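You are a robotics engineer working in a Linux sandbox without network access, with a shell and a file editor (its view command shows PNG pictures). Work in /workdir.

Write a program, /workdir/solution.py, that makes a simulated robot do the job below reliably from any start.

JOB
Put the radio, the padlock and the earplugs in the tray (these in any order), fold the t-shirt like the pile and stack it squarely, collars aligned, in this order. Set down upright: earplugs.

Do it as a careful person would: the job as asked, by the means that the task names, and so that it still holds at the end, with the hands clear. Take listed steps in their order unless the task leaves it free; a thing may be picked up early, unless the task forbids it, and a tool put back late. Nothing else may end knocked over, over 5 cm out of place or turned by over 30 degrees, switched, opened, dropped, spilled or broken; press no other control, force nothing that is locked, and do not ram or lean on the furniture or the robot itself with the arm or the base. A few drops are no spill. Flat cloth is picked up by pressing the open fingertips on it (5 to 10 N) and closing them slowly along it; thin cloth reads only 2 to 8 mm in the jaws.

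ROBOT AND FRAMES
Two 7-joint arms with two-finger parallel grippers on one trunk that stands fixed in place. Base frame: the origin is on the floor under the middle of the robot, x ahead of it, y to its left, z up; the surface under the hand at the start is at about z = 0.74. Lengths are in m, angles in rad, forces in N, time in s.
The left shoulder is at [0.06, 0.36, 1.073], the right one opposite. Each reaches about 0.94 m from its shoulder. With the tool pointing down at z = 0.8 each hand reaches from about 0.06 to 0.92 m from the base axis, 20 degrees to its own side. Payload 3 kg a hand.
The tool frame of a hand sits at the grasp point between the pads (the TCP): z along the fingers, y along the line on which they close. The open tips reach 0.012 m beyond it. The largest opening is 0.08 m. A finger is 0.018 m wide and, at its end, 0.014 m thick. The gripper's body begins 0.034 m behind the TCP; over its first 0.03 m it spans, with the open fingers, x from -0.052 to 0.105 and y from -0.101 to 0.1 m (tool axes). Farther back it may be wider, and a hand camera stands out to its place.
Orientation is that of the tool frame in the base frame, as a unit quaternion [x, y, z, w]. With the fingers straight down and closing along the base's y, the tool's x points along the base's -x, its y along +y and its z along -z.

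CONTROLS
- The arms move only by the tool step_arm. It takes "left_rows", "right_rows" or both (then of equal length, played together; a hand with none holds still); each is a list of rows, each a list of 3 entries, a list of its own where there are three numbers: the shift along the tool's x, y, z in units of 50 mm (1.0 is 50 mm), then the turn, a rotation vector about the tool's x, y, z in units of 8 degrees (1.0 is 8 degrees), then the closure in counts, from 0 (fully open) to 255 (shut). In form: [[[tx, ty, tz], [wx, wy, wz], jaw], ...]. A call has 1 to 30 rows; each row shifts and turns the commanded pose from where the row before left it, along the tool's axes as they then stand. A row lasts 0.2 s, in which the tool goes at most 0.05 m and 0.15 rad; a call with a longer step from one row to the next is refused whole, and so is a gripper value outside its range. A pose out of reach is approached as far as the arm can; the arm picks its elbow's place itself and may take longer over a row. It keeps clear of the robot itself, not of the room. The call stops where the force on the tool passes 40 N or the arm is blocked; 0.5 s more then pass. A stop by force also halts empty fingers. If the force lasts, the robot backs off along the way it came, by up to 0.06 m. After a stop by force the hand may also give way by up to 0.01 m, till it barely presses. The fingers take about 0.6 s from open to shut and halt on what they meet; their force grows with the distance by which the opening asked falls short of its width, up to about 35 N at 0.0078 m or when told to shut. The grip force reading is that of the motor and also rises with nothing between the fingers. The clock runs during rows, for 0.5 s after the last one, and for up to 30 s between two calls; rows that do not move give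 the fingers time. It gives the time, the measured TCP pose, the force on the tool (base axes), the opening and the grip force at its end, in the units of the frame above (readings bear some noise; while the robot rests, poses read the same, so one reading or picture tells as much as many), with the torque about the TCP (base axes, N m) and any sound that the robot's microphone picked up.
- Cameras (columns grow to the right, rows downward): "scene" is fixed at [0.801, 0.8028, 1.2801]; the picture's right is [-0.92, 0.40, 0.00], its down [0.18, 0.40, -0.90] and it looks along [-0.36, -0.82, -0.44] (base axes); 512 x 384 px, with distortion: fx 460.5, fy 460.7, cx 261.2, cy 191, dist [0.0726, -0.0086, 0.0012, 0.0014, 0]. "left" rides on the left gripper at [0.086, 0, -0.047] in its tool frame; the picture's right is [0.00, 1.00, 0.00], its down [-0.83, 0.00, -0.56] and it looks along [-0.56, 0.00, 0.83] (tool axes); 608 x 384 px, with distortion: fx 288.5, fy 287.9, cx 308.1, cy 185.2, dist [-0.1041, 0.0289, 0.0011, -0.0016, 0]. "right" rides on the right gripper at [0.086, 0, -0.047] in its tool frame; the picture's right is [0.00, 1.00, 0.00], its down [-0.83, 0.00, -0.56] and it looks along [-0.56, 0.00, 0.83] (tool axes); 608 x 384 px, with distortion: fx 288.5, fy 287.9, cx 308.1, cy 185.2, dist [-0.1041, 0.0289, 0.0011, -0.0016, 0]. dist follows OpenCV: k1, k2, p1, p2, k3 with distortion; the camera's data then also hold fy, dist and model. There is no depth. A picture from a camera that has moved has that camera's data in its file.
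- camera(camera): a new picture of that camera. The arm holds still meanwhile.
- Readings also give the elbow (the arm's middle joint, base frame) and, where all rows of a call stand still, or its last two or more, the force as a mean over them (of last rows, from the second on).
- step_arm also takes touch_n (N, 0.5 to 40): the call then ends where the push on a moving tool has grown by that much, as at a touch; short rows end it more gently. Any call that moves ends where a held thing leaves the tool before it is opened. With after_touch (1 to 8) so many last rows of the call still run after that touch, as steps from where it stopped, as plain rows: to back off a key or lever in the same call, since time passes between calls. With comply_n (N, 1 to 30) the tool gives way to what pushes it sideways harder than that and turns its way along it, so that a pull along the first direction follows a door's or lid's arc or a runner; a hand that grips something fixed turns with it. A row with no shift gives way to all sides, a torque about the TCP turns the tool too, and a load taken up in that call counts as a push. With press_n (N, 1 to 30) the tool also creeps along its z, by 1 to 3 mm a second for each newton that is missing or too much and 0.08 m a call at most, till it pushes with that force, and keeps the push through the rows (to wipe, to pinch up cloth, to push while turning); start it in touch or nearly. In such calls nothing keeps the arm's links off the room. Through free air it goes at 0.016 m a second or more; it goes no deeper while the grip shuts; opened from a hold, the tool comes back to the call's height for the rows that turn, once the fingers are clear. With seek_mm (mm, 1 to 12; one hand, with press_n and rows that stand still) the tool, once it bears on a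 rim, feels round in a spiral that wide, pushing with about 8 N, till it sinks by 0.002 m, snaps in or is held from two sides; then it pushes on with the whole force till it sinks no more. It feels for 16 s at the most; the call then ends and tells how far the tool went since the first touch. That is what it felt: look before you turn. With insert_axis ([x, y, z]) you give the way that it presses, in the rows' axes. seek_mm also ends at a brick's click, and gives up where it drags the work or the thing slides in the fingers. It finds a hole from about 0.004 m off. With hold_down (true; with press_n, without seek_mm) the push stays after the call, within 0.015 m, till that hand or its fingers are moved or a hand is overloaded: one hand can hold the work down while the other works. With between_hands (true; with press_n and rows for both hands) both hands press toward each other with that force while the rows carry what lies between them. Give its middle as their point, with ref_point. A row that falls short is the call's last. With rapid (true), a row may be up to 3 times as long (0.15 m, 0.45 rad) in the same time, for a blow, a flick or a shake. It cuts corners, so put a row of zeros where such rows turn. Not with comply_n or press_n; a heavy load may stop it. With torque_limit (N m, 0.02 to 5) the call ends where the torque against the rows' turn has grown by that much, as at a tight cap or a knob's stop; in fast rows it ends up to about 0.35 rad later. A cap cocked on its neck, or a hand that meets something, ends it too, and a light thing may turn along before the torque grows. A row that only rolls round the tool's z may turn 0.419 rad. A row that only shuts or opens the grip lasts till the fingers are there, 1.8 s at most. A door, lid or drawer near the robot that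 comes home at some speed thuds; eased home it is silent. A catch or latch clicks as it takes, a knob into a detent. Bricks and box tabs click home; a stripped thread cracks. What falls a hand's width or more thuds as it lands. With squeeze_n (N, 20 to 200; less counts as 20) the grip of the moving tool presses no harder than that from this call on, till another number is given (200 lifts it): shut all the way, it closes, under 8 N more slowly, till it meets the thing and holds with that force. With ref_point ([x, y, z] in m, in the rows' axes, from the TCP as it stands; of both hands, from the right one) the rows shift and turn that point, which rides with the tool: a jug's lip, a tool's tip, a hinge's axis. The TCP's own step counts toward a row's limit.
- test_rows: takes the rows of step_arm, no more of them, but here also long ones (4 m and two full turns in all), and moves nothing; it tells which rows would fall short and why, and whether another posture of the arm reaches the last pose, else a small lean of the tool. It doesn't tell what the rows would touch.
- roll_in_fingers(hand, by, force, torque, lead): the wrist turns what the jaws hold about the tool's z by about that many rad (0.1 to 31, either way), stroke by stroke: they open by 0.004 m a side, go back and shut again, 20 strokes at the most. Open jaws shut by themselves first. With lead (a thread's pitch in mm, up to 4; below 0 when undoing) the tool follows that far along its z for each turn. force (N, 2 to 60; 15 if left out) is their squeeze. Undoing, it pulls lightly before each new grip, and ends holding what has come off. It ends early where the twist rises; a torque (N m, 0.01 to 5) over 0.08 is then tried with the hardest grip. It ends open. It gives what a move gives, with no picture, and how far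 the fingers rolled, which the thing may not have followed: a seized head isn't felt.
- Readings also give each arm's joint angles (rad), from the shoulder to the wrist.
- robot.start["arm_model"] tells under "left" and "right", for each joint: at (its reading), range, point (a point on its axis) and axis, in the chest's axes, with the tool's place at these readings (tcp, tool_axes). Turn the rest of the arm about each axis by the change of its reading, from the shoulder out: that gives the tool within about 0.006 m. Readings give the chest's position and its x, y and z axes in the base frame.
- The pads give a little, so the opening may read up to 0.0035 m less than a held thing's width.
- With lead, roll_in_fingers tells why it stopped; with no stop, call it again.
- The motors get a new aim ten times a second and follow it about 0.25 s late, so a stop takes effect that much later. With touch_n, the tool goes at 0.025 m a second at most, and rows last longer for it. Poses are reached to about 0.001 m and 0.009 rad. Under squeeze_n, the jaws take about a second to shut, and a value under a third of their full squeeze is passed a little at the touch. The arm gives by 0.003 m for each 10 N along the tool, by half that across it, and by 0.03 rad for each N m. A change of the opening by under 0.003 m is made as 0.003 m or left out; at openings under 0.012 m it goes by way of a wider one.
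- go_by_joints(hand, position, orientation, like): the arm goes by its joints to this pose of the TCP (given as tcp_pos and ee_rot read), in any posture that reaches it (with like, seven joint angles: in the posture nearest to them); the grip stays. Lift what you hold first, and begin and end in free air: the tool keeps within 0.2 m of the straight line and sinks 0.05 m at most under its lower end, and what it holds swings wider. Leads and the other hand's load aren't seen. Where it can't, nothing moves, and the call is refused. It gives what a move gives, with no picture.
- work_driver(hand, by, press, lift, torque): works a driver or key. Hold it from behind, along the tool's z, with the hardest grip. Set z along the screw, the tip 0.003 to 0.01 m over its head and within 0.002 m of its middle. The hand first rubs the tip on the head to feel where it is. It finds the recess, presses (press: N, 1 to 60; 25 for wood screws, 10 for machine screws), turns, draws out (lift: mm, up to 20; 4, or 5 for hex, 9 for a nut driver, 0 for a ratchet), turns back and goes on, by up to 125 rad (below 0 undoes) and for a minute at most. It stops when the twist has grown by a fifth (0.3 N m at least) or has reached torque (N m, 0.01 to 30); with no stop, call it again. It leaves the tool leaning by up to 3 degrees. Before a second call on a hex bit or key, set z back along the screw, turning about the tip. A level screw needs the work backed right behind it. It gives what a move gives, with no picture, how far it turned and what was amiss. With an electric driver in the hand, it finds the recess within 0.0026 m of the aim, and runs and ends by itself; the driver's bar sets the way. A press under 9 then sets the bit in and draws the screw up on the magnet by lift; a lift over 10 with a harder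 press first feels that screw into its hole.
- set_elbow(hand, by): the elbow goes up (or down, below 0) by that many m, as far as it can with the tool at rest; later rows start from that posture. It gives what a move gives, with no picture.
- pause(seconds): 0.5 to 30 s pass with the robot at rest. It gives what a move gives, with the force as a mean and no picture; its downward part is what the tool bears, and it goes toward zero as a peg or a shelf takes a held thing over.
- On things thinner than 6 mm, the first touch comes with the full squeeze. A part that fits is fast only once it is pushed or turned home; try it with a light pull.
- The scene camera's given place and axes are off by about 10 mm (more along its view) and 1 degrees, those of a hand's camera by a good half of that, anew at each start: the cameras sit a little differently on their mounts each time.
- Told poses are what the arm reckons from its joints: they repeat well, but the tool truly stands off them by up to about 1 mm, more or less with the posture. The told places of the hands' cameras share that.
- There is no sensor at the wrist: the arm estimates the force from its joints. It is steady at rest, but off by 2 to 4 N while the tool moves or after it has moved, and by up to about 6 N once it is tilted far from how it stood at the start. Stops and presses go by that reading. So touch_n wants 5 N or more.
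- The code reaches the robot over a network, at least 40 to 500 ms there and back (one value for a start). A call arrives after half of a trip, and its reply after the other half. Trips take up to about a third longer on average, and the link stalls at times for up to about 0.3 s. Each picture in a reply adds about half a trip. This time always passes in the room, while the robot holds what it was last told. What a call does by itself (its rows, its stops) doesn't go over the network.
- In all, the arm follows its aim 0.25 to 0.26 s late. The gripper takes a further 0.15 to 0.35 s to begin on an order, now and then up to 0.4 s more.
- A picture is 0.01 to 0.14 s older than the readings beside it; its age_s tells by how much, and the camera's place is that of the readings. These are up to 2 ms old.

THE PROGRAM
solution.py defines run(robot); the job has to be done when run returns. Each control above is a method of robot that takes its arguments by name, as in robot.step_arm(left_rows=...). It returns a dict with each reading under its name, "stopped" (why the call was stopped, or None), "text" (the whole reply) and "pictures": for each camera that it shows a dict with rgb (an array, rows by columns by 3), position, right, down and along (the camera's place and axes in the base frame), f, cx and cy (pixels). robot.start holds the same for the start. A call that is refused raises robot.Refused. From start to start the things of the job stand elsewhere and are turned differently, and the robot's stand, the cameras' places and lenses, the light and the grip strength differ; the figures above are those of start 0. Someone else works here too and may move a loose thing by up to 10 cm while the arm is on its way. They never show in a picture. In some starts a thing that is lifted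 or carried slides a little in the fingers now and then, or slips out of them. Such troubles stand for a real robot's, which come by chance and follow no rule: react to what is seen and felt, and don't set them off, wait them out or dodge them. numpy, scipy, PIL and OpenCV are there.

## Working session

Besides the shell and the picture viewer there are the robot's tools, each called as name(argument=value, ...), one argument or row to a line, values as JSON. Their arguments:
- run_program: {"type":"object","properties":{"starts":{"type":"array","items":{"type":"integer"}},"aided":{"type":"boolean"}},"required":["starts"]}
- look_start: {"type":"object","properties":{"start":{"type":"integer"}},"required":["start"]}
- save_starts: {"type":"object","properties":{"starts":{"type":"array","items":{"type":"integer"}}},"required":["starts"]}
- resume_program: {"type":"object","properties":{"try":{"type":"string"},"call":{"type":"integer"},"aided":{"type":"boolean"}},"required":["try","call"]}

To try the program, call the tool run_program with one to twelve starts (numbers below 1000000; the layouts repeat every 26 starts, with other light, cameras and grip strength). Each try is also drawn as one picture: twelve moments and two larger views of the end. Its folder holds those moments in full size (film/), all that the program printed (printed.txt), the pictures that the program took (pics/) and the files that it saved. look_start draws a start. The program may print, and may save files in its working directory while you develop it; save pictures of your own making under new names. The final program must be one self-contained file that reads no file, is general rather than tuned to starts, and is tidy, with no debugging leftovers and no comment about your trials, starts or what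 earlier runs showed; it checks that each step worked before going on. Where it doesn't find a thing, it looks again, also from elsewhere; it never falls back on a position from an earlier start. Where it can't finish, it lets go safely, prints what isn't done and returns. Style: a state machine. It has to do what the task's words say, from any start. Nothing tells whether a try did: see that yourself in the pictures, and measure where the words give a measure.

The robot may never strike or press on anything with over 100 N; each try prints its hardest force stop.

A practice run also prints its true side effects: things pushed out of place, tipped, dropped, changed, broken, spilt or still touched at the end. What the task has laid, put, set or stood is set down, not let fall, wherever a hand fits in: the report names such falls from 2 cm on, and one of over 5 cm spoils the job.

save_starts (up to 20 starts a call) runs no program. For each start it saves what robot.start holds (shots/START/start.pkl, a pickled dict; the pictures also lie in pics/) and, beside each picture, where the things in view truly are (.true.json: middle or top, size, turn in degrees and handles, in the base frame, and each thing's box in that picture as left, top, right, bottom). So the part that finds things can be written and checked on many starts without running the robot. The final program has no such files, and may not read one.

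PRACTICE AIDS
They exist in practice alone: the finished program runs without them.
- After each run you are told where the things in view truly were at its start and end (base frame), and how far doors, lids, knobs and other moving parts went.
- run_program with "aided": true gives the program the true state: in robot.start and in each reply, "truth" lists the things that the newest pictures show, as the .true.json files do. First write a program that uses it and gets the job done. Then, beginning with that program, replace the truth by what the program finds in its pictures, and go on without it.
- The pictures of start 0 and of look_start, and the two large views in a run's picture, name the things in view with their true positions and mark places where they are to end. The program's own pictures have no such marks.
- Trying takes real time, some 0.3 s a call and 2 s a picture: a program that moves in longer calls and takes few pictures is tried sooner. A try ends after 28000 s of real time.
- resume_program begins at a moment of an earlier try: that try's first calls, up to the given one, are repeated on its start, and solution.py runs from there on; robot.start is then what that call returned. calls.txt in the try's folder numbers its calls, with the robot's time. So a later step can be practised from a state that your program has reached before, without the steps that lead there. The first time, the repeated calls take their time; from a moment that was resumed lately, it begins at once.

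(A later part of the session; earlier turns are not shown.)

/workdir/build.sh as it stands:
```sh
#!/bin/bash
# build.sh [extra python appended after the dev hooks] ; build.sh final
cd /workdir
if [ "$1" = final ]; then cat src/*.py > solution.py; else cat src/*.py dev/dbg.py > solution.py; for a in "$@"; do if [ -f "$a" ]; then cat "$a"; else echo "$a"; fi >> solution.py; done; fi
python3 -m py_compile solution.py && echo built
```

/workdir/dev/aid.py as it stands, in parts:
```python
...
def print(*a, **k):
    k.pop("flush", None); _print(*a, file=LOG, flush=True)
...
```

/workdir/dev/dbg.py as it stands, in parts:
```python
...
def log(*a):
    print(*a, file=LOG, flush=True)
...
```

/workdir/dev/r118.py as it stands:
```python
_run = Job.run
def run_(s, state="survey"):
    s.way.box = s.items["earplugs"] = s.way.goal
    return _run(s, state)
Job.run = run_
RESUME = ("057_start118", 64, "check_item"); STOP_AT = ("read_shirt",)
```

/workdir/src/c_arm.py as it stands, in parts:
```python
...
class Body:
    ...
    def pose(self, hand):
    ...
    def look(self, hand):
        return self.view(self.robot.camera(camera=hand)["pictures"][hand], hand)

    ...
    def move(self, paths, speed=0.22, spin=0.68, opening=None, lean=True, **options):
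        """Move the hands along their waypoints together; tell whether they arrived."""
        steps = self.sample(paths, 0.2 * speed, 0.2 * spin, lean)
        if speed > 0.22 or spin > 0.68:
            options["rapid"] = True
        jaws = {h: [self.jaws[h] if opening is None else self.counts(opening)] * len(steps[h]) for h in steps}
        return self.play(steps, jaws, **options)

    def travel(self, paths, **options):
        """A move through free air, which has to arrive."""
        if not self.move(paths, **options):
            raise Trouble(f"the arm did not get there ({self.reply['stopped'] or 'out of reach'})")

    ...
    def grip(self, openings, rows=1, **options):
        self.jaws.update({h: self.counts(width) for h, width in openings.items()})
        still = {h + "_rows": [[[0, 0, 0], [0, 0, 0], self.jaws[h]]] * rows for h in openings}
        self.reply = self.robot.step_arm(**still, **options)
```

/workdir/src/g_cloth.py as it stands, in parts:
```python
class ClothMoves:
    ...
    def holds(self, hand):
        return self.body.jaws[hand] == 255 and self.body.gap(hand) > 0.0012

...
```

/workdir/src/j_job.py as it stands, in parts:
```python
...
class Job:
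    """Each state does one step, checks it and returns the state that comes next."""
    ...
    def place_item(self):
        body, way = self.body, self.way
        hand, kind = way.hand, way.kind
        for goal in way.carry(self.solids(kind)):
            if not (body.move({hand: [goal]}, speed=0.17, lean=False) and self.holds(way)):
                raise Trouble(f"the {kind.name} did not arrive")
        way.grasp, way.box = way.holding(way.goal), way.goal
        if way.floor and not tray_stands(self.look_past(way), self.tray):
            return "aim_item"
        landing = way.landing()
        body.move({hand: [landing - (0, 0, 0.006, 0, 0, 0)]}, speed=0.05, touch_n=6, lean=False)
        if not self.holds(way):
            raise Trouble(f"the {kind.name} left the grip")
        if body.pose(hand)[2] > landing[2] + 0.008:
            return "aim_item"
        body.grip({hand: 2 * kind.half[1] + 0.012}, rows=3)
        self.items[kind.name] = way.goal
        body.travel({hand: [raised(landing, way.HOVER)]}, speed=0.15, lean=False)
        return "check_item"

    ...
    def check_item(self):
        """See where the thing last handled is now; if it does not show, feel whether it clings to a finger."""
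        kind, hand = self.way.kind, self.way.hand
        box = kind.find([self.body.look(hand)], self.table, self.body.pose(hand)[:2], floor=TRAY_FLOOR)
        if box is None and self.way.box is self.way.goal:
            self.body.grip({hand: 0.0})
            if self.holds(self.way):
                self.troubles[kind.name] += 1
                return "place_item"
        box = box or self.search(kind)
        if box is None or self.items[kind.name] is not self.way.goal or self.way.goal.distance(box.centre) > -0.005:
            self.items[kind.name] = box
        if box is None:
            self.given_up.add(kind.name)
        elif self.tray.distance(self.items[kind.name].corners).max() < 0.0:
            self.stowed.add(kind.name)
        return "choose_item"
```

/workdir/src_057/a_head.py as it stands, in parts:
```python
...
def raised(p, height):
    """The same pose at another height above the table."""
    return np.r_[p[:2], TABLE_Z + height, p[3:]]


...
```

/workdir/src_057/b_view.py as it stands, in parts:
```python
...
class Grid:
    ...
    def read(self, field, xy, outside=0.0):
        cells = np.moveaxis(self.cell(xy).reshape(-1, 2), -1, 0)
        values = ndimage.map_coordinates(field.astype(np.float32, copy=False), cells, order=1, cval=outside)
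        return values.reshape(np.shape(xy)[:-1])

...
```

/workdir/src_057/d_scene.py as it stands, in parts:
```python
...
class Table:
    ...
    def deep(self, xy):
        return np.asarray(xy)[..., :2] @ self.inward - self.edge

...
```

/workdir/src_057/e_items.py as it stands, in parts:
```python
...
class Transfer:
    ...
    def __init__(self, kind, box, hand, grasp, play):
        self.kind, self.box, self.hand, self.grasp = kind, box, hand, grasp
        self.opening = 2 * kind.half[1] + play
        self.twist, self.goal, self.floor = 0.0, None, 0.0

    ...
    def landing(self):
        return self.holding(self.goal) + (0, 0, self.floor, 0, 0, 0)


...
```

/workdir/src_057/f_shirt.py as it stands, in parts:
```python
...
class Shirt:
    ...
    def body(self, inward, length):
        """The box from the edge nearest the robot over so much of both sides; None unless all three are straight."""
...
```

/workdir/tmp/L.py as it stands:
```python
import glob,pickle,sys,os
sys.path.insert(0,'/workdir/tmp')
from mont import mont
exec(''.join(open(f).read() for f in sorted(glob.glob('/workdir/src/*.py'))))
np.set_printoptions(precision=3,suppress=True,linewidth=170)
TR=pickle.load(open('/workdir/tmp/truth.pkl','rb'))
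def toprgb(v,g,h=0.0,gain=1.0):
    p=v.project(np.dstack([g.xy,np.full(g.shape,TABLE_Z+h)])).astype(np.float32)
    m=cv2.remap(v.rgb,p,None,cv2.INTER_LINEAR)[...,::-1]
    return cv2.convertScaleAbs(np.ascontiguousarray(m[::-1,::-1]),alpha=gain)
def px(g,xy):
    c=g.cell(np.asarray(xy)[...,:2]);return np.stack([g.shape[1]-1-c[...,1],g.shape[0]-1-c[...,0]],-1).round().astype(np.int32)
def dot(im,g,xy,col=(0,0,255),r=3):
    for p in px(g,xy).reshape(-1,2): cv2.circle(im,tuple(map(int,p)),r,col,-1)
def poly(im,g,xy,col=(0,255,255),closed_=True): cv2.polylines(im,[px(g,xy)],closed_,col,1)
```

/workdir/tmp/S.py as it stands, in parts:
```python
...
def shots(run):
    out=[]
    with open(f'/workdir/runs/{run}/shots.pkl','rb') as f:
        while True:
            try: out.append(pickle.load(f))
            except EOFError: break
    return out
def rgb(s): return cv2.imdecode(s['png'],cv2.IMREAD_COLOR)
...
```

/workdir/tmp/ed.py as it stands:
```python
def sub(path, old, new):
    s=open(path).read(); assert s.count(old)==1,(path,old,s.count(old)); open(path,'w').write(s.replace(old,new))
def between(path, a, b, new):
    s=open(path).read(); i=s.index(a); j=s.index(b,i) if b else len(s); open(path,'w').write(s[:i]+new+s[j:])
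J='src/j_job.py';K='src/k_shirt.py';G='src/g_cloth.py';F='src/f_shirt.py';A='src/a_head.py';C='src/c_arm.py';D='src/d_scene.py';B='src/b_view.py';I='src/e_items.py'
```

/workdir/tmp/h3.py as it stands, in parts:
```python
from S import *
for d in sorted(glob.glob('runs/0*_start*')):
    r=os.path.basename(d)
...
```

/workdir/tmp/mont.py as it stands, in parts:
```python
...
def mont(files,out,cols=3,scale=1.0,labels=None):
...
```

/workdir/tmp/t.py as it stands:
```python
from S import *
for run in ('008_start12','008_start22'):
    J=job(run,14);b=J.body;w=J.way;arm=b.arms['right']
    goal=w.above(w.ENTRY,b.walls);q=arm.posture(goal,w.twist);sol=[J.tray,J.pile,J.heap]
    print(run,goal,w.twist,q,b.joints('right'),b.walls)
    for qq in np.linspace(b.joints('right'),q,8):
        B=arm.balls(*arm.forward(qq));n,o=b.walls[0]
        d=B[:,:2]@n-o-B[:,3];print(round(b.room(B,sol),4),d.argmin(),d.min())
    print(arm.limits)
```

```bash
cd /workdir && export PYTHONPATH=$PYTHONPATH:tmp; head -36 runs/058_start118/log.txt | cut -c1-200; python3 - <<'E'
from S import *
S=shots('058_start118')
for i,x in enumerate(S[:12]):
    t=x['truth'].get('earplugs'); print(i,x['n'],x['state'],x['hand'],t and {k:t[k] for k in t if k not in('box','name')})
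import cv2
ims=[cv2.resize(rgb(S[i])[200:384,180:440,::-1].copy(),None,fx=3,fy=3,interpolation=cv2.INTER_CUBIC) for i in (0,1,2,3)]
mont(ims,'tmp/a.png',2,1.0,['0','1','2','3'])
E
```

```text
STATE check_item after #64 cpu 0.7
  #65 look right shot 0
  #66 [126.9|169] step n=1  r:[ 0.644 -0.334  0.86 ] g40.7 F[-0. -0.  2.] 
STATE place_item after #66 cpu 0.8
  #67 [128.2|172] step n=2  r:[ 0.645 -0.333  0.819] g40.7 F[-0.  2. -0.] 
  #68 [129.3|174] step n=1  r:[ 0.645 -0.333  0.819] g40.7 F[-0.  2. -0.] 
  #69 look right shot 1
  #70 [133.0|183] step n=6 {'touch_n': 6} r:[ 0.645 -0.334  0.774] g40.7 F[ 2. -2.  2.] stopped in row 6 (right hand): the force on the tool changed by as muc
  #71 [134.9|187] step n=3  r:[ 0.644 -0.334  0.774] g55.7 F[ 2. -2.  1.] 
  #72 [136.4|189] step n=3  r:[ 0.645 -0.333  0.86 ] g55.7 F[ 1. -1. -1.] 
STATE check_item after #72 cpu 1.0
  #73 look right shot 2
  #74 [139.2|194] step n=1  r:[ 0.645 -0.333  0.859] g41.4 F[ 1. -1. -0.] 
STATE place_item after #74 cpu 1.1
  #75 [140.6|197] step n=2  r:[ 0.644 -0.334  0.82 ] g41.4 F[-0. -2.  2.] 
  #76 [141.7|200] step n=1  r:[ 0.645 -0.333  0.818] g41.4 F[-1. -0.  2.] 
  #77 look right shot 3
  #78 [145.4|207] step n=6 {'touch_n': 6} r:[ 0.645 -0.332  0.774] g41.1 F[-0. -2.  0.] stopped in row 6 (right hand): the force on the tool changed by as muc
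  #79 [147.3|210] step n=3  r:[ 0.645 -0.332  0.774] g56.1 F[-0. -2.  0.] 
  #80 [149.0|213] step n=3  r:[ 0.645 -0.333  0.859] g56.1 F[-0.  1.  1.] 
STATE check_item after #80 cpu 1.2
  #81 look right shot 4
  #82 [151.7|220] step n=1  r:[ 0.645 -0.333  0.859] g41.4 F[ 1. -0. -0.] 
STATE place_item after #82 cpu 1.3
  #83 [153.0|223] step n=2  r:[ 0.644 -0.334  0.82 ] g41.4 F[0. 0. 1.] 
  #84 [154.2|225] step n=1  r:[ 0.645 -0.333  0.818] g41.4 F[1. 0. 2.] 
  #85 look right shot 5
  #86 [157.8|234] step n=6 {'touch_n': 6} r:[ 0.645 -0.333  0.774] g41.4 F[ 2. -0.  1.] stopped in row 6 (right hand): the force on the tool changed by as muc
  #87 [159.7|239] step n=3  r:[ 0.644 -0.334  0.774] g56.3 F[ 2. -0.  0.] 
  #88 [161.2|241] step n=3  r:[ 0.645 -0.333  0.86 ] g56.3 F[-3. -2. -0.] 
STATE check_item after #88 cpu 1.4
  #89 look right shot 6
  #90 [163.9|247] step n=1  r:[ 0.645 -0.333  0.86 ] g41.4 F[-1. -2. -0.] 
STATE place_item after #90 cpu 1.5
  #91 [165.2|249] step n=2  r:[ 0.645 -0.333  0.819] g41.4 F[ 0. -1.  1.] 
  #92 [166.2|251] step n=1  r:[ 0.645 -0.333  0.819] g41.4 F[ 1. -2.  0.] 
0 65 check_item right {'centre': [0.652, -0.333, 0.853], 'size': [0.044, 0.044, 0.045], 'yaw': 37.0, 'tilt': 2, 'foot_top_z': [0.83, 0.876]}
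1 69 place_item right {'centre': [0.645, -0.332, 0.812], 'size': [0.044, 0.044, 0.045], 'yaw': 37.0, 'tilt': 1, 'foot_top_z': [0.789, 0.835]}
2 73 check_item right {'centre': [0.652, -0.332, 0.854], 'size': [0.044, 0.044, 0.045], 'yaw': 37.0, 'tilt': 4, 'foot_top_z': [0.829, 0.878]}
3 77 place_item right {'centre': [0.645, -0.332, 0.813], 'size': [0.044, 0.044, 0.045], 'yaw': 37.0, 'tilt': 5, 'foot_top_z': [0.788, 0.837]}
4 81 check_item right {'centre': [0.652, -0.332, 0.854], 'size': [0.044, 0.044, 0.045], 'yaw': 37.0, 'tilt': 5, 'foot_top_z': [0.829, 0.878]}
5 85 place_item right {'centre': [0.645, -0.332, 0.812], 'size': [0.044, 0.044, 0.045], 'yaw': 36.0, 'tilt': 4, 'foot_top_z': [0.788, 0.837]}
6 89 check_item right {'centre': [0.653, -0.332, 0.853], 'size': [0.044, 0.044, 0.045], 'yaw': 36.0, 'tilt': 5, 'foot_top_z': [0.828, 0.879]}
7 93 place_item right {'centre': [0.645, -0.332, 0.813], 'size': [0.044, 0.044, 0.045], 'yaw': 36.0, 'tilt': 4, 'foot_top_z': [0.788, 0.838]}
8 97 check_item right {'centre': [0.652, -0.331, 0.854], 'size': [0.044, 0.044, 0.045], 'yaw': 35.0, 'tilt': 5, 'foot_top_z': [0.829, 0.879]}
9 101 place_item right {'centre': [0.644, -0.332, 0.813], 'size': [0.044, 0.044, 0.045], 'yaw': 36.0, 'tilt': 4, 'foot_top_z': [0.788, 0.838]}
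10 105 check_item right {'centre': [0.651, -0.332, 0.854], 'size': [0.044, 0.044, 0.045], 'yaw': 35.0, 'tilt': 4, 'foot_top_z': [0.829, 0.878]}
11 109 place_item right {'centre': [0.645, -0.332, 0.813], 'size': [0.044, 0.044, 0.045], 'yaw': 35.0, 'tilt': 4, 'foot_top_z': [0.788, 0.837]}
```

View /workdir/tmp/a.png

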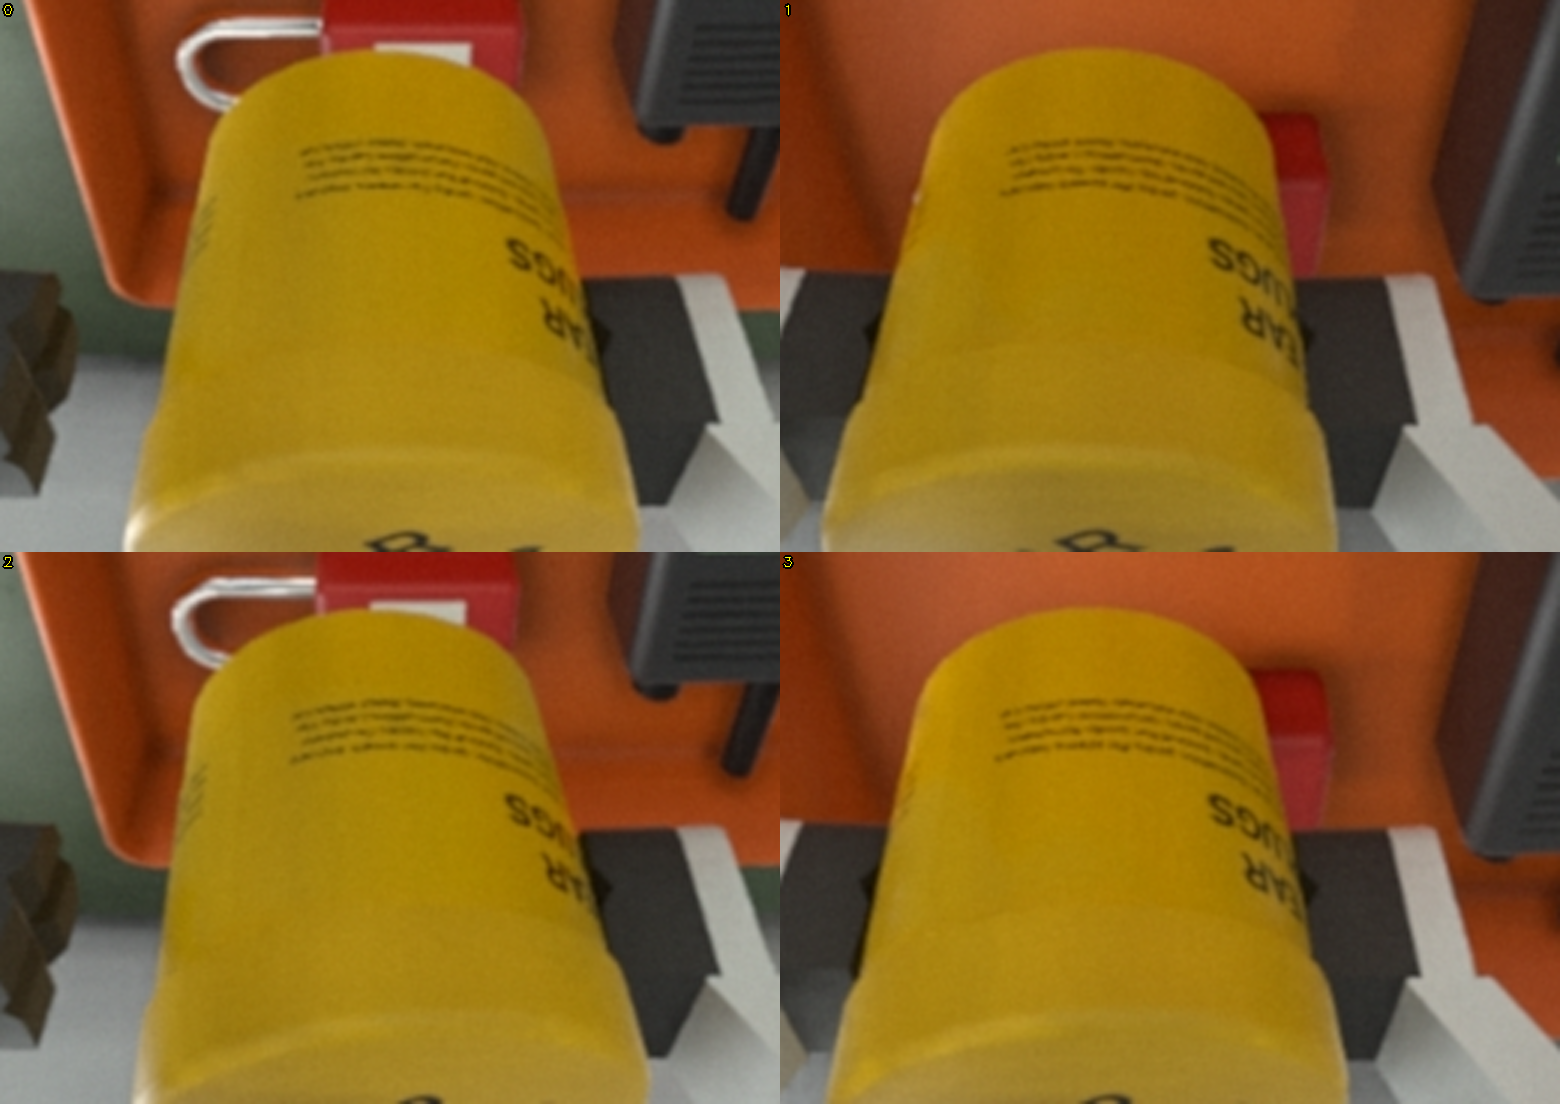

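```bash
cd /workdir && export PYTHONPATH=$PYTHONPATH:tmp && python3 - <<'E'
from ed import *
sub(J,'''        self.items[kind.name] = way.goal
        body.travel(''','''        if way.clings:
            body.move({hand: [raised(landing, way.floor + 0.015)]}, touch_n=15, lean=False)
        self.items[kind.name] = way.goal
        body.travel(''')
sub(J,'''            if self.holds(self.way):
                self.troubles[kind.name] += 1
                return "place_item"
''','''            self.way.clings = self.holds(self.way)
            if self.way.clings:
                return "place_item"
''')
sub(I,"self.twist, self.goal, self.floor = 0.0, None, 0.0","self.twist, self.goal, self.floor, self.clings = 0.0, None, 0.0, False")
E
echo 'Job.LIMITS["place_item"] = 5' >> dev/r118.py
./build.sh dev/t.py dev/r118.py
```

```text
built
```

resume_program(
  try="057_start118",
  call=64,
  aided=true,
)

```text
start 118: the program ran to its end; ended at 165 s after 24 calls; force stops 0; side effects: shirt plugs is still touched; picture: runs/059_start118/film.png
truly, at the start (base frame, m): radio middle [0.491, -0.381, 0.755], turned 120.0 degrees; shirt tray top [0.69, -0.35, 0.744], turned -90.0 degrees; padlock middle [0.533, -0.142, 0.75], turned 52.0 degrees; earplugs middle [0.508, 0.223, 0.762], turned 171.0 degrees; blue t-shirt middle [0.686, 0.159, 0.77], its own corners (two of the hem, then the upper outer ends) [[0.608, 0.175, 0.742], [0.676, 0.129, 0.744], [0.678, 0.072, 0.741], [0.627, 0.245, 0.741]], the middle of its top edge [0.786, 0.139, 0.749], 18% lying open; tray middle [0.69, -0.35, 0.76], turned -90.0 degrees
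truly, at the end (base frame, m): radio middle [0.729, -0.36, 0.759], turned -179.0 degrees; shirt tray top [0.69, -0.35, 0.744], turned -90.0 degrees; padlock middle [0.642, -0.385, 0.754], turned 91.0 degrees; earplugs middle [0.654, -0.332, 0.883], turned 37.0 degrees; blue t-shirt middle [0.686, 0.159, 0.77], its own corners (two of the hem, then the upper outer ends) [[0.608, 0.175, 0.742], [0.676, 0.129, 0.744], [0.678, 0.072, 0.741], [0.627, 0.245, 0.741]], the middle of its top edge [0.786, 0.139, 0.749], 18% lying open; tray middle [0.69, -0.35, 0.76], turned -90.0 degrees; bus coupler middle [0.505, 0.707, 0.748], turned -2.0 degrees; brown mailer right inner wall middle [0.553, 0.799, 0.741], turned to -0.0 degrees (shut 90.0, open 0.0); licence key case middle [0.62, 0.707, 0.748], turned 3.0 degrees; brown mailer right wall top middle [0.553, 0.837, 0.741], turned to -0.0 degrees (shut 90.0, open 0.0); brown mailer right front ear middle [0.467, 0.892, 0.741], turned to -0.0 degrees (shut 90.0, open 0.0)
truly, parts that move: brown mailer right inner wall turns from 90 (shut) to 0 (open) degrees: -0 at the start, -0 to -0 on the way, -0 at the end; brown mailer right wall top turns from 90 (shut) to 0 (open) degrees: -0 at the start, -0 to -0 on the way, -0 at the end; brown mailer right front ear turns from 90 (shut) to 0 (open) degrees: -0 at the start, -0 to -0 on the way, -0 at the end
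Not done: the earplugs not in the tray, the t-shirt not folded and stacked
```

```bash
cd /workdir && export PYTHONPATH=$PYTHONPATH:tmp; head -36 runs/059_start118/log.txt | cut -c1-200
```

```text
STATE check_item after #64 cpu 0.5
  #65 look right shot 0
  #66 [126.9|7] step n=1  r:[ 0.644 -0.334  0.86 ] g40.7 F[-0. -0.  2.] 
STATE place_item after #66 cpu 0.6
  #67 [128.2|10] step n=2  r:[ 0.645 -0.333  0.819] g40.7 F[-0.  2.  0.] 
  #68 [129.3|12] step n=1  r:[ 0.645 -0.333  0.82 ] g40.7 F[-0.  2.  0.] 
  #69 look right shot 1
  #70 [133.0|20] step n=6 {'touch_n': 6} r:[ 0.645 -0.333  0.774] g40.7 F[ 2. -1.  1.] stopped in row 6 (right hand): the force on the tool changed by as muc
  #71 [134.9|23] step n=3  r:[ 0.645 -0.333  0.774] g55.7 F[ 2. -1.  0.] 
  #72 [136.5|25] step n=1 {'touch_n': 15} r:[ 0.646 -0.334  0.774] g55.7 F[ 2. -1.  4.] stopped in row 1 (right hand): the force on the tool changed by as muc
  #73 [138.1|28] step n=3  r:[ 0.644 -0.333  0.859] g55.7 F[-1.  0.  1.] 
STATE check_item after #73 cpu 0.7
  #74 look right shot 2
  #75 [140.8|33] step n=1  r:[ 0.644 -0.333  0.858] g40.9 F[-0.  1.  1.] 
STATE place_item after #75 cpu 0.8
  #76 [142.1|35] step n=2  r:[ 0.645 -0.333  0.819] g40.9 F[-0.  0.  3.] 
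  #77 [143.2|36] step n=1  r:[ 0.645 -0.333  0.819] g40.9 F[-0.  0.  3.] 
  #78 look right shot 3
  #79 [146.9|44] step n=6 {'touch_n': 6} r:[ 0.645 -0.334  0.774] g40.9 F[ 1. -2.  2.] stopped in row 6 (right hand): the force on the tool changed by as muc
  #80 [148.8|47] step n=3  r:[ 0.645 -0.334  0.774] g55.9 F[ 1. -2.  1.] 
  #81 [150.5|50] step n=1 {'touch_n': 15} r:[ 0.646 -0.334  0.773] g56.1 F[1. 0. 2.] stopped in row 1 (right hand): the force on the tool changed by as muc
  #82 [152.0|52] step n=3  r:[ 0.644 -0.333  0.859] g55.9 F[1. 0. 0.] 
STATE check_item after #82 cpu 1.0
  #83 look right shot 4
  #84 [154.6|57] step n=1  r:[ 0.644 -0.334  0.859] g40.9 F[ 1. -0.  1.] 
STATE place_item after #84 cpu 1.0
  #85 [156.1|59] step n=3  r:[ 0.644 -0.334  0.859] g40.9 F[1. 0. 1.] 
  #86 [160.9|68] step n=3 {'touch_n': 6} r:[ 0.644 -0.334  0.774] g40.9 F[ 0. -2.  3.] stopped in row 3 (right hand): the force on the tool changed by as muc
  #87 [162.8|71] step n=3  r:[ 0.644 -0.334  0.774] g60.9 F[ 0. -2.  2.] 
  #88 [164.7|73] step n=5  r:[ 0.645 -0.334  0.89 ] g60.9 F[ 2. -0.  1.] 
```

```bash
cd /workdir && cat > dev/x118.py <<'E'
def run_(s, state="survey"):
    b, way, h = s.body, s.way, "right"
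    L = way.landing()
    def down(n):
        b.move({h: [L + (0, 0, 0.012, 0, 0, 0)]}, speed=0.1, lean=False)
        b.move({h: [L - (0, 0, 0.013, 0, 0, 0)]}, touch_n=n, lean=False)
    def twist():
        down(6); p = b.pose(h)
        b.move({h: [p + (0, 0, -0.002, a, 0, 0) for a in (0.3, -0.3, 0)]}, spin=0.5, lean=False)
    def rock():
        down(6); p = b.pose(h)
        b.move({h: [p + (0, 0, -0.002, 0, 0, a) for a in (0.2, -0.2, 0)]}, spin=0.5, lean=False)
    def nod():
        down(6); p = b.pose(h)
        b.move({h: [p + (0, 0, -0.002, 0, a, 0) for a in (0.2, -0.2, 0)]}, spin=0.5, lean=False)
    def hard(): down(30)
    for name in ORDER:
        locals()[name]()
        b.move({h: [L + (0, 0, 0.015, 0, 0, 0)]}, speed=0.1, lean=False)
        b.look(h); t = b.robot.truth["earplugs"]; log("RESULT", name, t["centre"], t["tilt"])
        if t["centre"][2] < 0.772: break
    b.move({h: [raised(L, 0.15)]})
Job.run = run_
RESUME = ("057_start118", 64, "check_item")
E
./build.sh dev/t.py dev/x118.py 'ORDER=("twist","nod","rock","hard")'
```

```text
built
```

resume_program(
  try="057_start118",
  call=64,
  aided=true,
)

```text
start 118: the program ran to its end; ended at 134 s after 6 calls; force stops 0; side effects: none; picture: runs/060_start118/film.png
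truly, at the start (base frame, m): radio middle [0.491, -0.381, 0.755], turned 120.0 degrees; shirt tray top [0.69, -0.35, 0.744], turned -90.0 degrees; padlock middle [0.533, -0.142, 0.75], turned 52.0 degrees; earplugs middle [0.508, 0.223, 0.762], turned 171.0 degrees; blue t-shirt middle [0.686, 0.159, 0.77], its own corners (two of the hem, then the upper outer ends) [[0.608, 0.175, 0.742], [0.676, 0.129, 0.744], [0.678, 0.072, 0.741], [0.627, 0.245, 0.741]], the middle of its top edge [0.786, 0.139, 0.749], 18% lying open; tray middle [0.69, -0.35, 0.76], turned -90.0 degrees
truly, at the end (base frame, m): radio middle [0.729, -0.36, 0.759], turned -179.0 degrees; shirt tray top [0.69, -0.35, 0.744], turned -90.0 degrees; padlock middle [0.642, -0.385, 0.754], turned 91.0 degrees; earplugs middle [0.65, -0.333, 0.766], turned 38.0 degrees; blue t-shirt middle [0.686, 0.159, 0.77], its own corners (two of the hem, then the upper outer ends) [[0.608, 0.175, 0.742], [0.676, 0.129, 0.744], [0.678, 0.072, 0.741], [0.627, 0.245, 0.741]], the middle of its top edge [0.786, 0.139, 0.749], 18% lying open; tray middle [0.69, -0.35, 0.76], turned -90.0 degrees; bus coupler middle [0.505, 0.707, 0.748], turned -2.0 degrees; brown mailer right inner wall middle [0.553, 0.799, 0.741], turned to -0.0 degrees (shut 90.0, open 0.0); licence key case middle [0.62, 0.707, 0.748], turned 3.0 degrees; brown mailer right wall top middle [0.553, 0.837, 0.741], turned to -0.0 degrees (shut 90.0, open 0.0); brown mailer right front ear middle [0.467, 0.892, 0.741], turned to -0.0 degrees (shut 90.0, open 0.0)
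truly, parts that move: brown mailer right inner wall turns from 90 (shut) to 0 (open) degrees: -0 at the start, -0 to -0 on the way, -0 at the end; brown mailer right wall top turns from 90 (shut) to 0 (open) degrees: -0 at the start, -0 to -0 on the way, -0 at the end; brown mailer right front ear turns from 90 (shut) to 0 (open) degrees: -0 at the start, -0 to -0 on the way, -0 at the end
```

```bash
cd /workdir; head -36 runs/060_start118/log.txt | cut -c1-200
```

```text
  #65 [125.9|4] step n=4  r:[ 0.645 -0.333  0.783] g55.7 F[1. 1. 3.] 
  #66 [127.7|7] step n=1 {'touch_n': 6} r:[ 0.645 -0.334  0.773] g55.7 F[ 2. -1.  2.] stopped in row 1 (right hand): the force on the tool changed by as muc
  #67 [131.0|11] step n=12  r:[ 0.645 -0.334  0.771] g55.7 F[-1.  1.  0.] 
  #68 [132.0|13] step n=1  r:[ 0.644 -0.333  0.787] g55.7 F[ 2. -0.  0.] 
  #69 look right shot 0
RESULT twist [0.65, -0.333, 0.766] 0
  #70 [134.2|17] step n=3  r:[ 0.644 -0.334  0.891] g55.7 F[0. 2. 2.] 
```

```bash
cd /workdir && export PYTHONPATH=$PYTHONPATH:tmp && python3 - <<'E'
from ed import *
sub(J,'''            body.move({hand: [raised(landing, way.floor + 0.015)]}, touch_n=15, lean=False)
''','''            body.move({hand: [body.pose(hand) + (0, 0, -0.002, twist, 0, 0) for twist in (0.3, -0.3, 0)]}, spin=0.5, lean=False)
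''')
E
./build.sh dev/t.py dev/r118.py
```

```text
built
```

resume_program(
  try="057_start118",
  call=64,
  aided=true,
)

```text
start 118: the program ran to its end; ended at 168 s after 24 calls; force stops 0; side effects: shirt plugs is still touched; picture: runs/061_start118/film.png
truly, at the start (base frame, m): radio middle [0.491, -0.381, 0.755], turned 120.0 degrees; shirt tray top [0.69, -0.35, 0.744], turned -90.0 degrees; padlock middle [0.533, -0.142, 0.75], turned 52.0 degrees; earplugs middle [0.508, 0.223, 0.762], turned 171.0 degrees; blue t-shirt middle [0.686, 0.159, 0.77], its own corners (two of the hem, then the upper outer ends) [[0.608, 0.175, 0.742], [0.676, 0.129, 0.744], [0.678, 0.072, 0.741], [0.627, 0.245, 0.741]], the middle of its top edge [0.786, 0.139, 0.749], 18% lying open; tray middle [0.69, -0.35, 0.76], turned -90.0 degrees
truly, at the end (base frame, m): radio middle [0.729, -0.36, 0.759], turned -179.0 degrees; shirt tray top [0.69, -0.35, 0.744], turned -90.0 degrees; padlock middle [0.642, -0.385, 0.754], turned 91.0 degrees; earplugs middle [0.654, -0.332, 0.884], turned 36.0 degrees; blue t-shirt middle [0.686, 0.159, 0.77], its own corners (two of the hem, then the upper outer ends) [[0.608, 0.175, 0.742], [0.676, 0.129, 0.744], [0.678, 0.072, 0.741], [0.627, 0.245, 0.741]], the middle of its top edge [0.786, 0.139, 0.749], 18% lying open; tray middle [0.69, -0.35, 0.76], turned -90.0 degrees; bus coupler middle [0.505, 0.707, 0.748], turned -2.0 degrees; brown mailer right inner wall middle [0.553, 0.799, 0.741], turned to -0.0 degrees (shut 90.0, open 0.0); licence key case middle [0.62, 0.707, 0.748], turned 3.0 degrees; brown mailer right wall top middle [0.553, 0.837, 0.741], turned to -0.0 degrees (shut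 90.0, open 0.0); brown mailer right front ear middle [0.467, 0.892, 0.741], turned to -0.0 degrees (shut 90.0, open 0.0)
truly, parts that move: brown mailer right inner wall turns from 90 (shut) to 0 (open) degrees: -0 at the start, -0 to -0 on the way, -0 at the end; brown mailer right wall top turns from 90 (shut) to 0 (open) degrees: -0 at the start, -0 to -0 on the way, -0 at the end; brown mailer right front ear turns from 90 (shut) to 0 (open) degrees: -0 at the start, -0 to -0 on the way, -0 at the end
Not done: the earplugs not in the tray, the t-shirt not folded and stacked
```

```bash
cd /workdir; head -36 runs/061_start118/log.txt | cut -c1-200
```

```text
STATE check_item after #64 cpu 0.7
  #65 look right shot 0
  #66 [126.9|7] step n=1  r:[ 0.644 -0.334  0.86 ] g40.7 F[ 0. -0.  2.] 
STATE place_item after #66 cpu 0.9
  #67 [128.2|10] step n=2  r:[ 0.645 -0.333  0.819] g40.7 F[-0.  2. -0.] 
  #68 [129.3|12] step n=1  r:[ 0.645 -0.333  0.819] g40.7 F[-0.  2. -0.] 
  #69 look right shot 1
  #70 [133.0|20] step n=6 {'touch_n': 6} r:[ 0.645 -0.334  0.774] g40.7 F[ 2. -1.  1.] stopped in row 6 (right hand): the force on the tool changed by as muc
  #71 [134.8|23] step n=3  r:[ 0.644 -0.334  0.774] g55.7 F[ 2. -1. -0.] 
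  #72 [138.1|27] step n=12  r:[ 0.645 -0.334  0.774] g55.7 F[-0. -0.  7.] 
  #73 [139.6|30] step n=3  r:[ 0.644 -0.333  0.858] g55.7 F[ 1.  1. -0.] 
STATE check_item after #73 cpu 1.0
  #74 look right shot 2
  #75 [142.4|35] step n=1  r:[ 0.645 -0.333  0.858] g40.9 F[1. 2. 0.] 
STATE place_item after #75 cpu 1.1
  #76 [143.7|37] step n=2  r:[ 0.644 -0.334  0.819] g40.9 F[-0.  0.  2.] 
  #77 [144.8|39] step n=1  r:[ 0.645 -0.333  0.819] g40.9 F[0. 1. 2.] 
  #78 look right shot 3
  #79 [148.5|46] step n=6 {'touch_n': 6} r:[ 0.645 -0.333  0.774] g40.9 F[0. 1. 0.] stopped in row 6 (right hand): the force on the tool changed by as muc
  #80 [150.4|48] step n=3  r:[ 0.645 -0.333  0.774] g55.9 F[ 1.  1. -0.] 
  #81 [153.8|52] step n=12  r:[ 0.645 -0.334  0.774] g55.9 F[2. 1. 3.] 
  #82 [155.4|54] step n=3  r:[ 0.643 -0.334  0.858] g55.9 F[-1. -1.  1.] 
STATE check_item after #82 cpu 1.3
  #83 look right shot 4
  #84 [158.1|58] step n=1  r:[ 0.644 -0.333  0.858] g40.9 F[-1. -1.  2.] 
STATE place_item after #84 cpu 1.3
  #85 [159.6|61] step n=3  r:[ 0.644 -0.333  0.858] g40.9 F[-1. -1.  1.] 
  #86 [164.2|69] step n=3 {'touch_n': 6} r:[ 0.644 -0.333  0.774] g40.9 F[-2.  0.  1.] stopped in row 3 (right hand): the force on the tool changed by as muc
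  #87 [166.1|72] step n=3  r:[ 0.644 -0.333  0.774] g60.9 F[-2.  1.  0.] 
  #88 [168.2|75] step n=6  r:[ 0.645 -0.333  0.89 ] g60.9 F[ 1.  1. -0.] 
```

```bash
cd /workdir && python3 - <<'E'
s=open('dev/x118.py').read()
s=s.replace("    for name in ORDER:","    if REGRIP:\n        b.grip({h: 0.0}); down(6); b.grip({h: 0.056}, rows=3)\n    for name in ORDER:")
s=s.replace("    def hard():","""    def deep():
        down(6); p = b.pose(h)
        b.move({h: [p + (0, 0, -0.006, a, 0, 0) for a in (0.3, -0.3, 0)]}, spin=0.5, lean=False)
    def hard():""")
open('dev/x118.py','w').write(s)
E
./build.sh dev/t.py dev/x118.py 'ORDER=("deep","nod","rock","hard");REGRIP=1'
```

```text
built
```

resume_program(
  try="057_start118",
  call=64,
  aided=true,
)

```text
start 118: the program ran to its end; ended at 141 s after 10 calls; force stops 0; side effects: none; picture: runs/062_start118/film.png
truly, at the start (base frame, m): radio middle [0.491, -0.381, 0.755], turned 120.0 degrees; shirt tray top [0.69, -0.35, 0.744], turned -90.0 degrees; padlock middle [0.533, -0.142, 0.75], turned 52.0 degrees; earplugs middle [0.508, 0.223, 0.762], turned 171.0 degrees; blue t-shirt middle [0.686, 0.159, 0.77], its own corners (two of the hem, then the upper outer ends) [[0.608, 0.175, 0.742], [0.676, 0.129, 0.744], [0.678, 0.072, 0.741], [0.627, 0.245, 0.741]], the middle of its top edge [0.786, 0.139, 0.749], 18% lying open; tray middle [0.69, -0.35, 0.76], turned -90.0 degrees
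truly, at the end (base frame, m): radio middle [0.729, -0.36, 0.759], turned -179.0 degrees; shirt tray top [0.69, -0.35, 0.744], turned -90.0 degrees; padlock middle [0.642, -0.385, 0.754], turned 91.0 degrees; earplugs middle [0.645, -0.331, 0.766], turned 23.0 degrees; blue t-shirt middle [0.686, 0.159, 0.77], its own corners (two of the hem, then the upper outer ends) [[0.608, 0.175, 0.742], [0.676, 0.129, 0.744], [0.678, 0.072, 0.741], [0.627, 0.245, 0.741]], the middle of its top edge [0.786, 0.139, 0.749], 18% lying open; tray middle [0.69, -0.35, 0.76], turned -90.0 degrees; bus coupler middle [0.505, 0.707, 0.748], turned -2.0 degrees; brown mailer right inner wall middle [0.553, 0.799, 0.741], turned to -0.0 degrees (shut 90.0, open 0.0); licence key case middle [0.62, 0.707, 0.748], turned 3.0 degrees; brown mailer right wall top middle [0.553, 0.837, 0.741], turned to -0.0 degrees (shut 90.0, open 0.0); brown mailer right front ear middle [0.467, 0.892, 0.741], turned to -0.0 degrees (shut 90.0, open 0.0)
truly, parts that move: brown mailer right inner wall turns from 90 (shut) to 0 (open) degrees: -0 at the start, -0 to -0 on the way, -0 at the end; brown mailer right wall top turns from 90 (shut) to 0 (open) degrees: -0 at the start, -0 to -0 on the way, -0 at the end; brown mailer right front ear turns from 90 (shut) to 0 (open) degrees: -0 at the start, -0 to -0 on the way, -0 at the end
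```

```bash
cd /workdir; head -36 runs/062_start118/log.txt | cut -c1-200
```

```text
  #65 [126.2|5] step n=1  r:[ 0.644 -0.334  0.86 ] g40.7 F[-0.  0.  2.] 
  #66 [127.9|8] step n=4  r:[ 0.645 -0.334  0.784] g40.7 F[0. 1. 2.] 
  #67 [129.6|11] step n=1 {'touch_n': 6} r:[ 0.645 -0.334  0.774] g40.7 F[1. 0. 4.] stopped in row 1 (right hand): the force on the tool changed by as muc
  #68 [131.5|14] step n=3  r:[ 0.645 -0.333  0.774] g55.7 F[ 1. -0.  2.] 
  #69 [132.6|16] step n=1  r:[ 0.645 -0.334  0.783] g55.7 F[ 1. -1.  1.] 
  #70 [134.2|18] step n=1 {'touch_n': 6} r:[ 0.645 -0.334  0.774] g55.7 F[1. 1. 3.] stopped in row 1 (right hand): the force on the tool changed by as muc
  #71 [137.5|22] step n=12  r:[ 0.644 -0.333  0.768] g55.7 F[ 1. -2. -0.] 
  #72 [138.6|24] step n=1  r:[ 0.644 -0.334  0.786] g55.7 F[ 2. -0.  1.] 
  #73 look right shot 0
RESULT deep [0.645, -0.331, 0.766] 0
  #74 [140.8|29] step n=3  r:[ 0.645 -0.333  0.891] g55.7 F[ 1. -2.  1.] 
```

```bash
cd /workdir && export PYTHONPATH=$PYTHONPATH:tmp && python3 - <<'E'
from ed import *
sub(J,'''            body.move({hand: [body.pose(hand) + (0, 0, -0.002, twist, 0, 0) for twist in (0.3, -0.3, 0)]}, spin=0.5, lean=False)
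''','''            wiggle = [body.pose(hand) + (0, 0, -0.007, twist, 0, 0) for twist in (0.3, -0.3, 0.0)]
            body.move({hand: wiggle}, spin=0.5, lean=False)
''')
E
./build.sh dev/t.py dev/r118.py
```

```text
built
```

resume_program(
  try="057_start118",
  call=64,
  aided=true,
)

```text
start 118: the program ran to its end; ended at 142 s after 11 calls; force stops 0; side effects: none; picture: runs/063_start118/film.png
truly, at the start (base frame, m): radio middle [0.491, -0.381, 0.755], turned 120.0 degrees; shirt tray top [0.69, -0.35, 0.744], turned -90.0 degrees; padlock middle [0.533, -0.142, 0.75], turned 52.0 degrees; earplugs middle [0.508, 0.223, 0.762], turned 171.0 degrees; blue t-shirt middle [0.686, 0.159, 0.77], its own corners (two of the hem, then the upper outer ends) [[0.608, 0.175, 0.742], [0.676, 0.129, 0.744], [0.678, 0.072, 0.741], [0.627, 0.245, 0.741]], the middle of its top edge [0.786, 0.139, 0.749], 18% lying open; tray middle [0.69, -0.35, 0.76], turned -90.0 degrees
truly, at the end (base frame, m): radio middle [0.729, -0.36, 0.759], turned -179.0 degrees; shirt tray top [0.69, -0.35, 0.744], turned -90.0 degrees; padlock middle [0.642, -0.385, 0.754], turned 91.0 degrees; earplugs middle [0.643, -0.331, 0.766], turned 24.0 degrees; blue t-shirt middle [0.686, 0.159, 0.77], its own corners (two of the hem, then the upper outer ends) [[0.608, 0.175, 0.742], [0.676, 0.129, 0.744], [0.678, 0.072, 0.741], [0.627, 0.245, 0.741]], the middle of its top edge [0.786, 0.139, 0.749], 18% lying open; tray middle [0.69, -0.35, 0.76], turned -90.0 degrees; bus coupler middle [0.505, 0.707, 0.748], turned -2.0 degrees; brown mailer right inner wall middle [0.553, 0.799, 0.741], turned to -0.0 degrees (shut 90.0, open 0.0); licence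 key case middle [0.62, 0.707, 0.748], turned 3.0 degrees; brown mailer right wall top middle [0.553, 0.837, 0.741], turned to -0.0 degrees (shut 90.0, open 0.0); brown mailer right front ear middle [0.467, 0.892, 0.741], turned to -0.0 degrees (shut 90.0, open 0.0)
truly, parts that move: brown mailer right inner wall turns from 90 (shut) to 0 (open) degrees: -0 at the start, -0 to -0 on the way, -0 at the end; brown mailer right wall top turns from 90 (shut) to 0 (open) degrees: -0 at the start, -0 to -0 on the way, -0 at the end; brown mailer right front ear turns from 90 (shut) to 0 (open) degrees: -0 at the start, -0 to -0 on the way, -0 at the end
Not done: the t-shirt not folded and stacked
```

```bash
cd /workdir; head -36 runs/063_start118/log.txt | cut -c1-200
```

```text
STATE check_item after #64 cpu 0.6
  #65 look right shot 0
  #66 [126.9|8] step n=1  r:[ 0.644 -0.334  0.86 ] g40.7 F[-0. -0.  2.] 
STATE place_item after #66 cpu 0.7
  #67 [128.2|11] step n=2  r:[ 0.644 -0.333  0.819] g40.7 F[-0.  2. -1.] 
  #68 [129.3|13] step n=1  r:[ 0.646 -0.334  0.818] g40.7 F[0. 1. 1.] 
  #69 look right shot 1
  #70 [133.0|21] step n=6 {'touch_n': 6} r:[ 0.645 -0.334  0.774] g40.7 F[ 2. -1.  1.] stopped in row 6 (right hand): the force on the tool changed by as muc
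  #71 [134.8|24] step n=3  r:[ 0.645 -0.333  0.774] g55.7 F[ 1. -2.  0.] 
  #72 [138.1|28] step n=12  r:[ 0.645 -0.333  0.767] g55.7 F[-0.  0.  1.] 
  #73 [139.8|31] step n=4  r:[ 0.644 -0.334  0.86 ] g55.7 F[ 0.  0. -1.] 
STATE check_item after #73 cpu 0.9
  #74 look right shot 2
STATE choose_item after #74 cpu 1.0
STATE read_shirt after #74 cpu 1.0
   SHIRT -> finish [[0.608, 0.175, 0.002], [0.676, 0.129, 0.004], [0.678, 0.072, 0.001], [0.627, 0.245, 0.001], [0.786, 0.139, 0.009]] open 0.18 top 0.828 c [0.686, 0.159] PILE []
   area None sheet None packet None pile (array([0.714, 0.518]), array([0.218, 0.203]), np.float64(-0.191)) goal None False
  #75 [141.8|34] step n=2  r:[ 0.644 -0.334  0.89 ] g55.7 F[-1.  1.  2.] 
```

```bash
cd /workdir && export PYTHONPATH=$PYTHONPATH:tmp && python3 - <<'E'
from S import *
import re
n=0;ev=[]
for d in sorted(glob.glob('runs/0*_start*')):
    f=d+'/log.txt'
    if not os.path.exists(f): continue
    t=open(f).read()
    if t.count('STATE place_item')>=3: n+=1
    for m in re.finditer(r'([^\n]*\n){3}TROUBLE place_item the earplugs[^\n]*',t):
        r=os.path.basename(d)
        try: tl=[(x['n'],x['truth']['earplugs']['tilt'],x['truth']['earplugs']['centre'][2]) for x in shots(r) if 'earplugs' in x['truth'] and x['state']=='check_item']
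        except Exception as e: tl=repr(e)
        print(r,m.group(0).split('\n')[-2][:110],tl[-4:])
print(n)
E
cat runs/0*/log.txt | grep TROUBLE | sed 's/line [0-9]*//' | cut -c1-70 | sort | uniq -c | sort -rn | head -50
```

```text
016_start0   #51 [96.4|160] step n=20  r:[ 0.681 -0.293  0.871] g0.0 F[ 1. -0.  1.] stopped in row 19 (right hand): the h [(75, 88, 0.762), (86, 88, 0.762), (97, 88, 0.762), (129, 88, 0.766)]
057_start147   #61 [118.6|212] step n=6 {'touch_n': 6} l:[0.468 0.204 0.781] g0.0 F[ 0. -1. -0.] stopped in row 5 (left han [(38, 0, 0.762), (52, 0, 0.762), (64, 0, 0.762), (80, 0, 0.766)]
110
    317 TROUBLE read_shirt the t-shirt is not in view 
     31 TROUBLE return_pile the arm did not get there (out of reach) 
     29 TROUBLE return_pile no hand gets behind the pile 
     26 TROUBLE pick_item no free way to the radio 
     20 TROUBLE pick_item the fingers met something beside the radio 
     16 TROUBLE return_pile it found no way there; nothing moved 
     11 TROUBLE read_shirt the arm did not get there (stopped in row 2 (right 
     11 TROUBLE pick_item it found no way there; nothing moved 
      8 TROUBLE read_shirt the arm did not get there (out of reach) 
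      7 TROUBLE pick_item no free way to the earplugs 
      6 TROUBLE place_item the padlock did not arrive 
      6 TROUBLE pick_item the earplugs is not in the grip 
      4 TROUBLE place_item the radio did not arrive 
      3 TROUBLE survey the tray or the pile is not in view 
      3 TROUBLE pick_item the padlock is not in the grip 
      3 TROUBLE line_up the t-shirt is not in view 
      3 TROUBLE hem the arm did not get there (out of reach) 
      3 TROUBLE fold_half the fingers took no cloth 
      2 TROUBLE xfold the fingers took no cloth
      2 TROUBLE shake_out the fingers took no cloth 
      2 TROUBLE shake_out the cloth left the fingers 
      2 TROUBLE pick_item the radio is not in the grip 
      2 TROUBLE pick_item the fingers met something beside the earplugs 
      2 TROUBLE line_up the folded t-shirt has lost its shape 
      1 TROUBLE xfold the fingers took no cloth 
      1 TROUBLE take_tip the arm did not get there (stopped in row 12 (right h
      1 TROUBLE take_second the t-shirt is not in view 
      1 TROUBLE stack the fingers took no cloth 
      1 TROUBLE stack the cloth left the fingers 
      1 TROUBLE square_up the fingers took no cloth 
      1 TROUBLE sleeves the arm did not get there (stopped in row 2 (right han
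      1 TROUBLE return_pile the pile does not show as it should 
      1 TROUBLE read_shirt it found no way there; nothing moved 
      1 TROUBLE place_item the earplugs left the grip 
      1 TROUBLE place_item the earplugs did not arrive 
      1 TROUBLE pick_item the fingers met something beside the padlock 
      1 TROUBLE open_out the cloth did not arrive (stopped in row 12 (right ha
      1 TROUBLE line_up the pile does not show as it should 
      1 TROUBLE hoist the cloth did not arrive (out of reach) 
      1 TROUBLE hem the arm did not get there (stopped in row 7 (left hand): t
      1 TROUBLE half the arm did not get there (out of reach) 
      1 TROUBLE fold_sides the arm did not get there (stopped in row 1 (left h
      1 TROUBLE fold_side the fingers took no cloth 
      1 TROUBLE fold_side the cloth left the fingers 
      1 TROUBLE fold_half the cloth left the fingers 
      1 TROUBLE fold_half the cloth did not arrive (stopped in row 24 (left ha
      1 TROUBLE fold_half the cloth did not arrive (stopped in row 20 (right h
      1 TROUBLE fold_half the cloth did not arrive (stopped in row 12 (right h
      1 TROUBLE fold_half the arm did not get there (stopped in row 3 (left ha
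      1 TROUBLE check_stack the t-shirt's print does not show on the pile 
```

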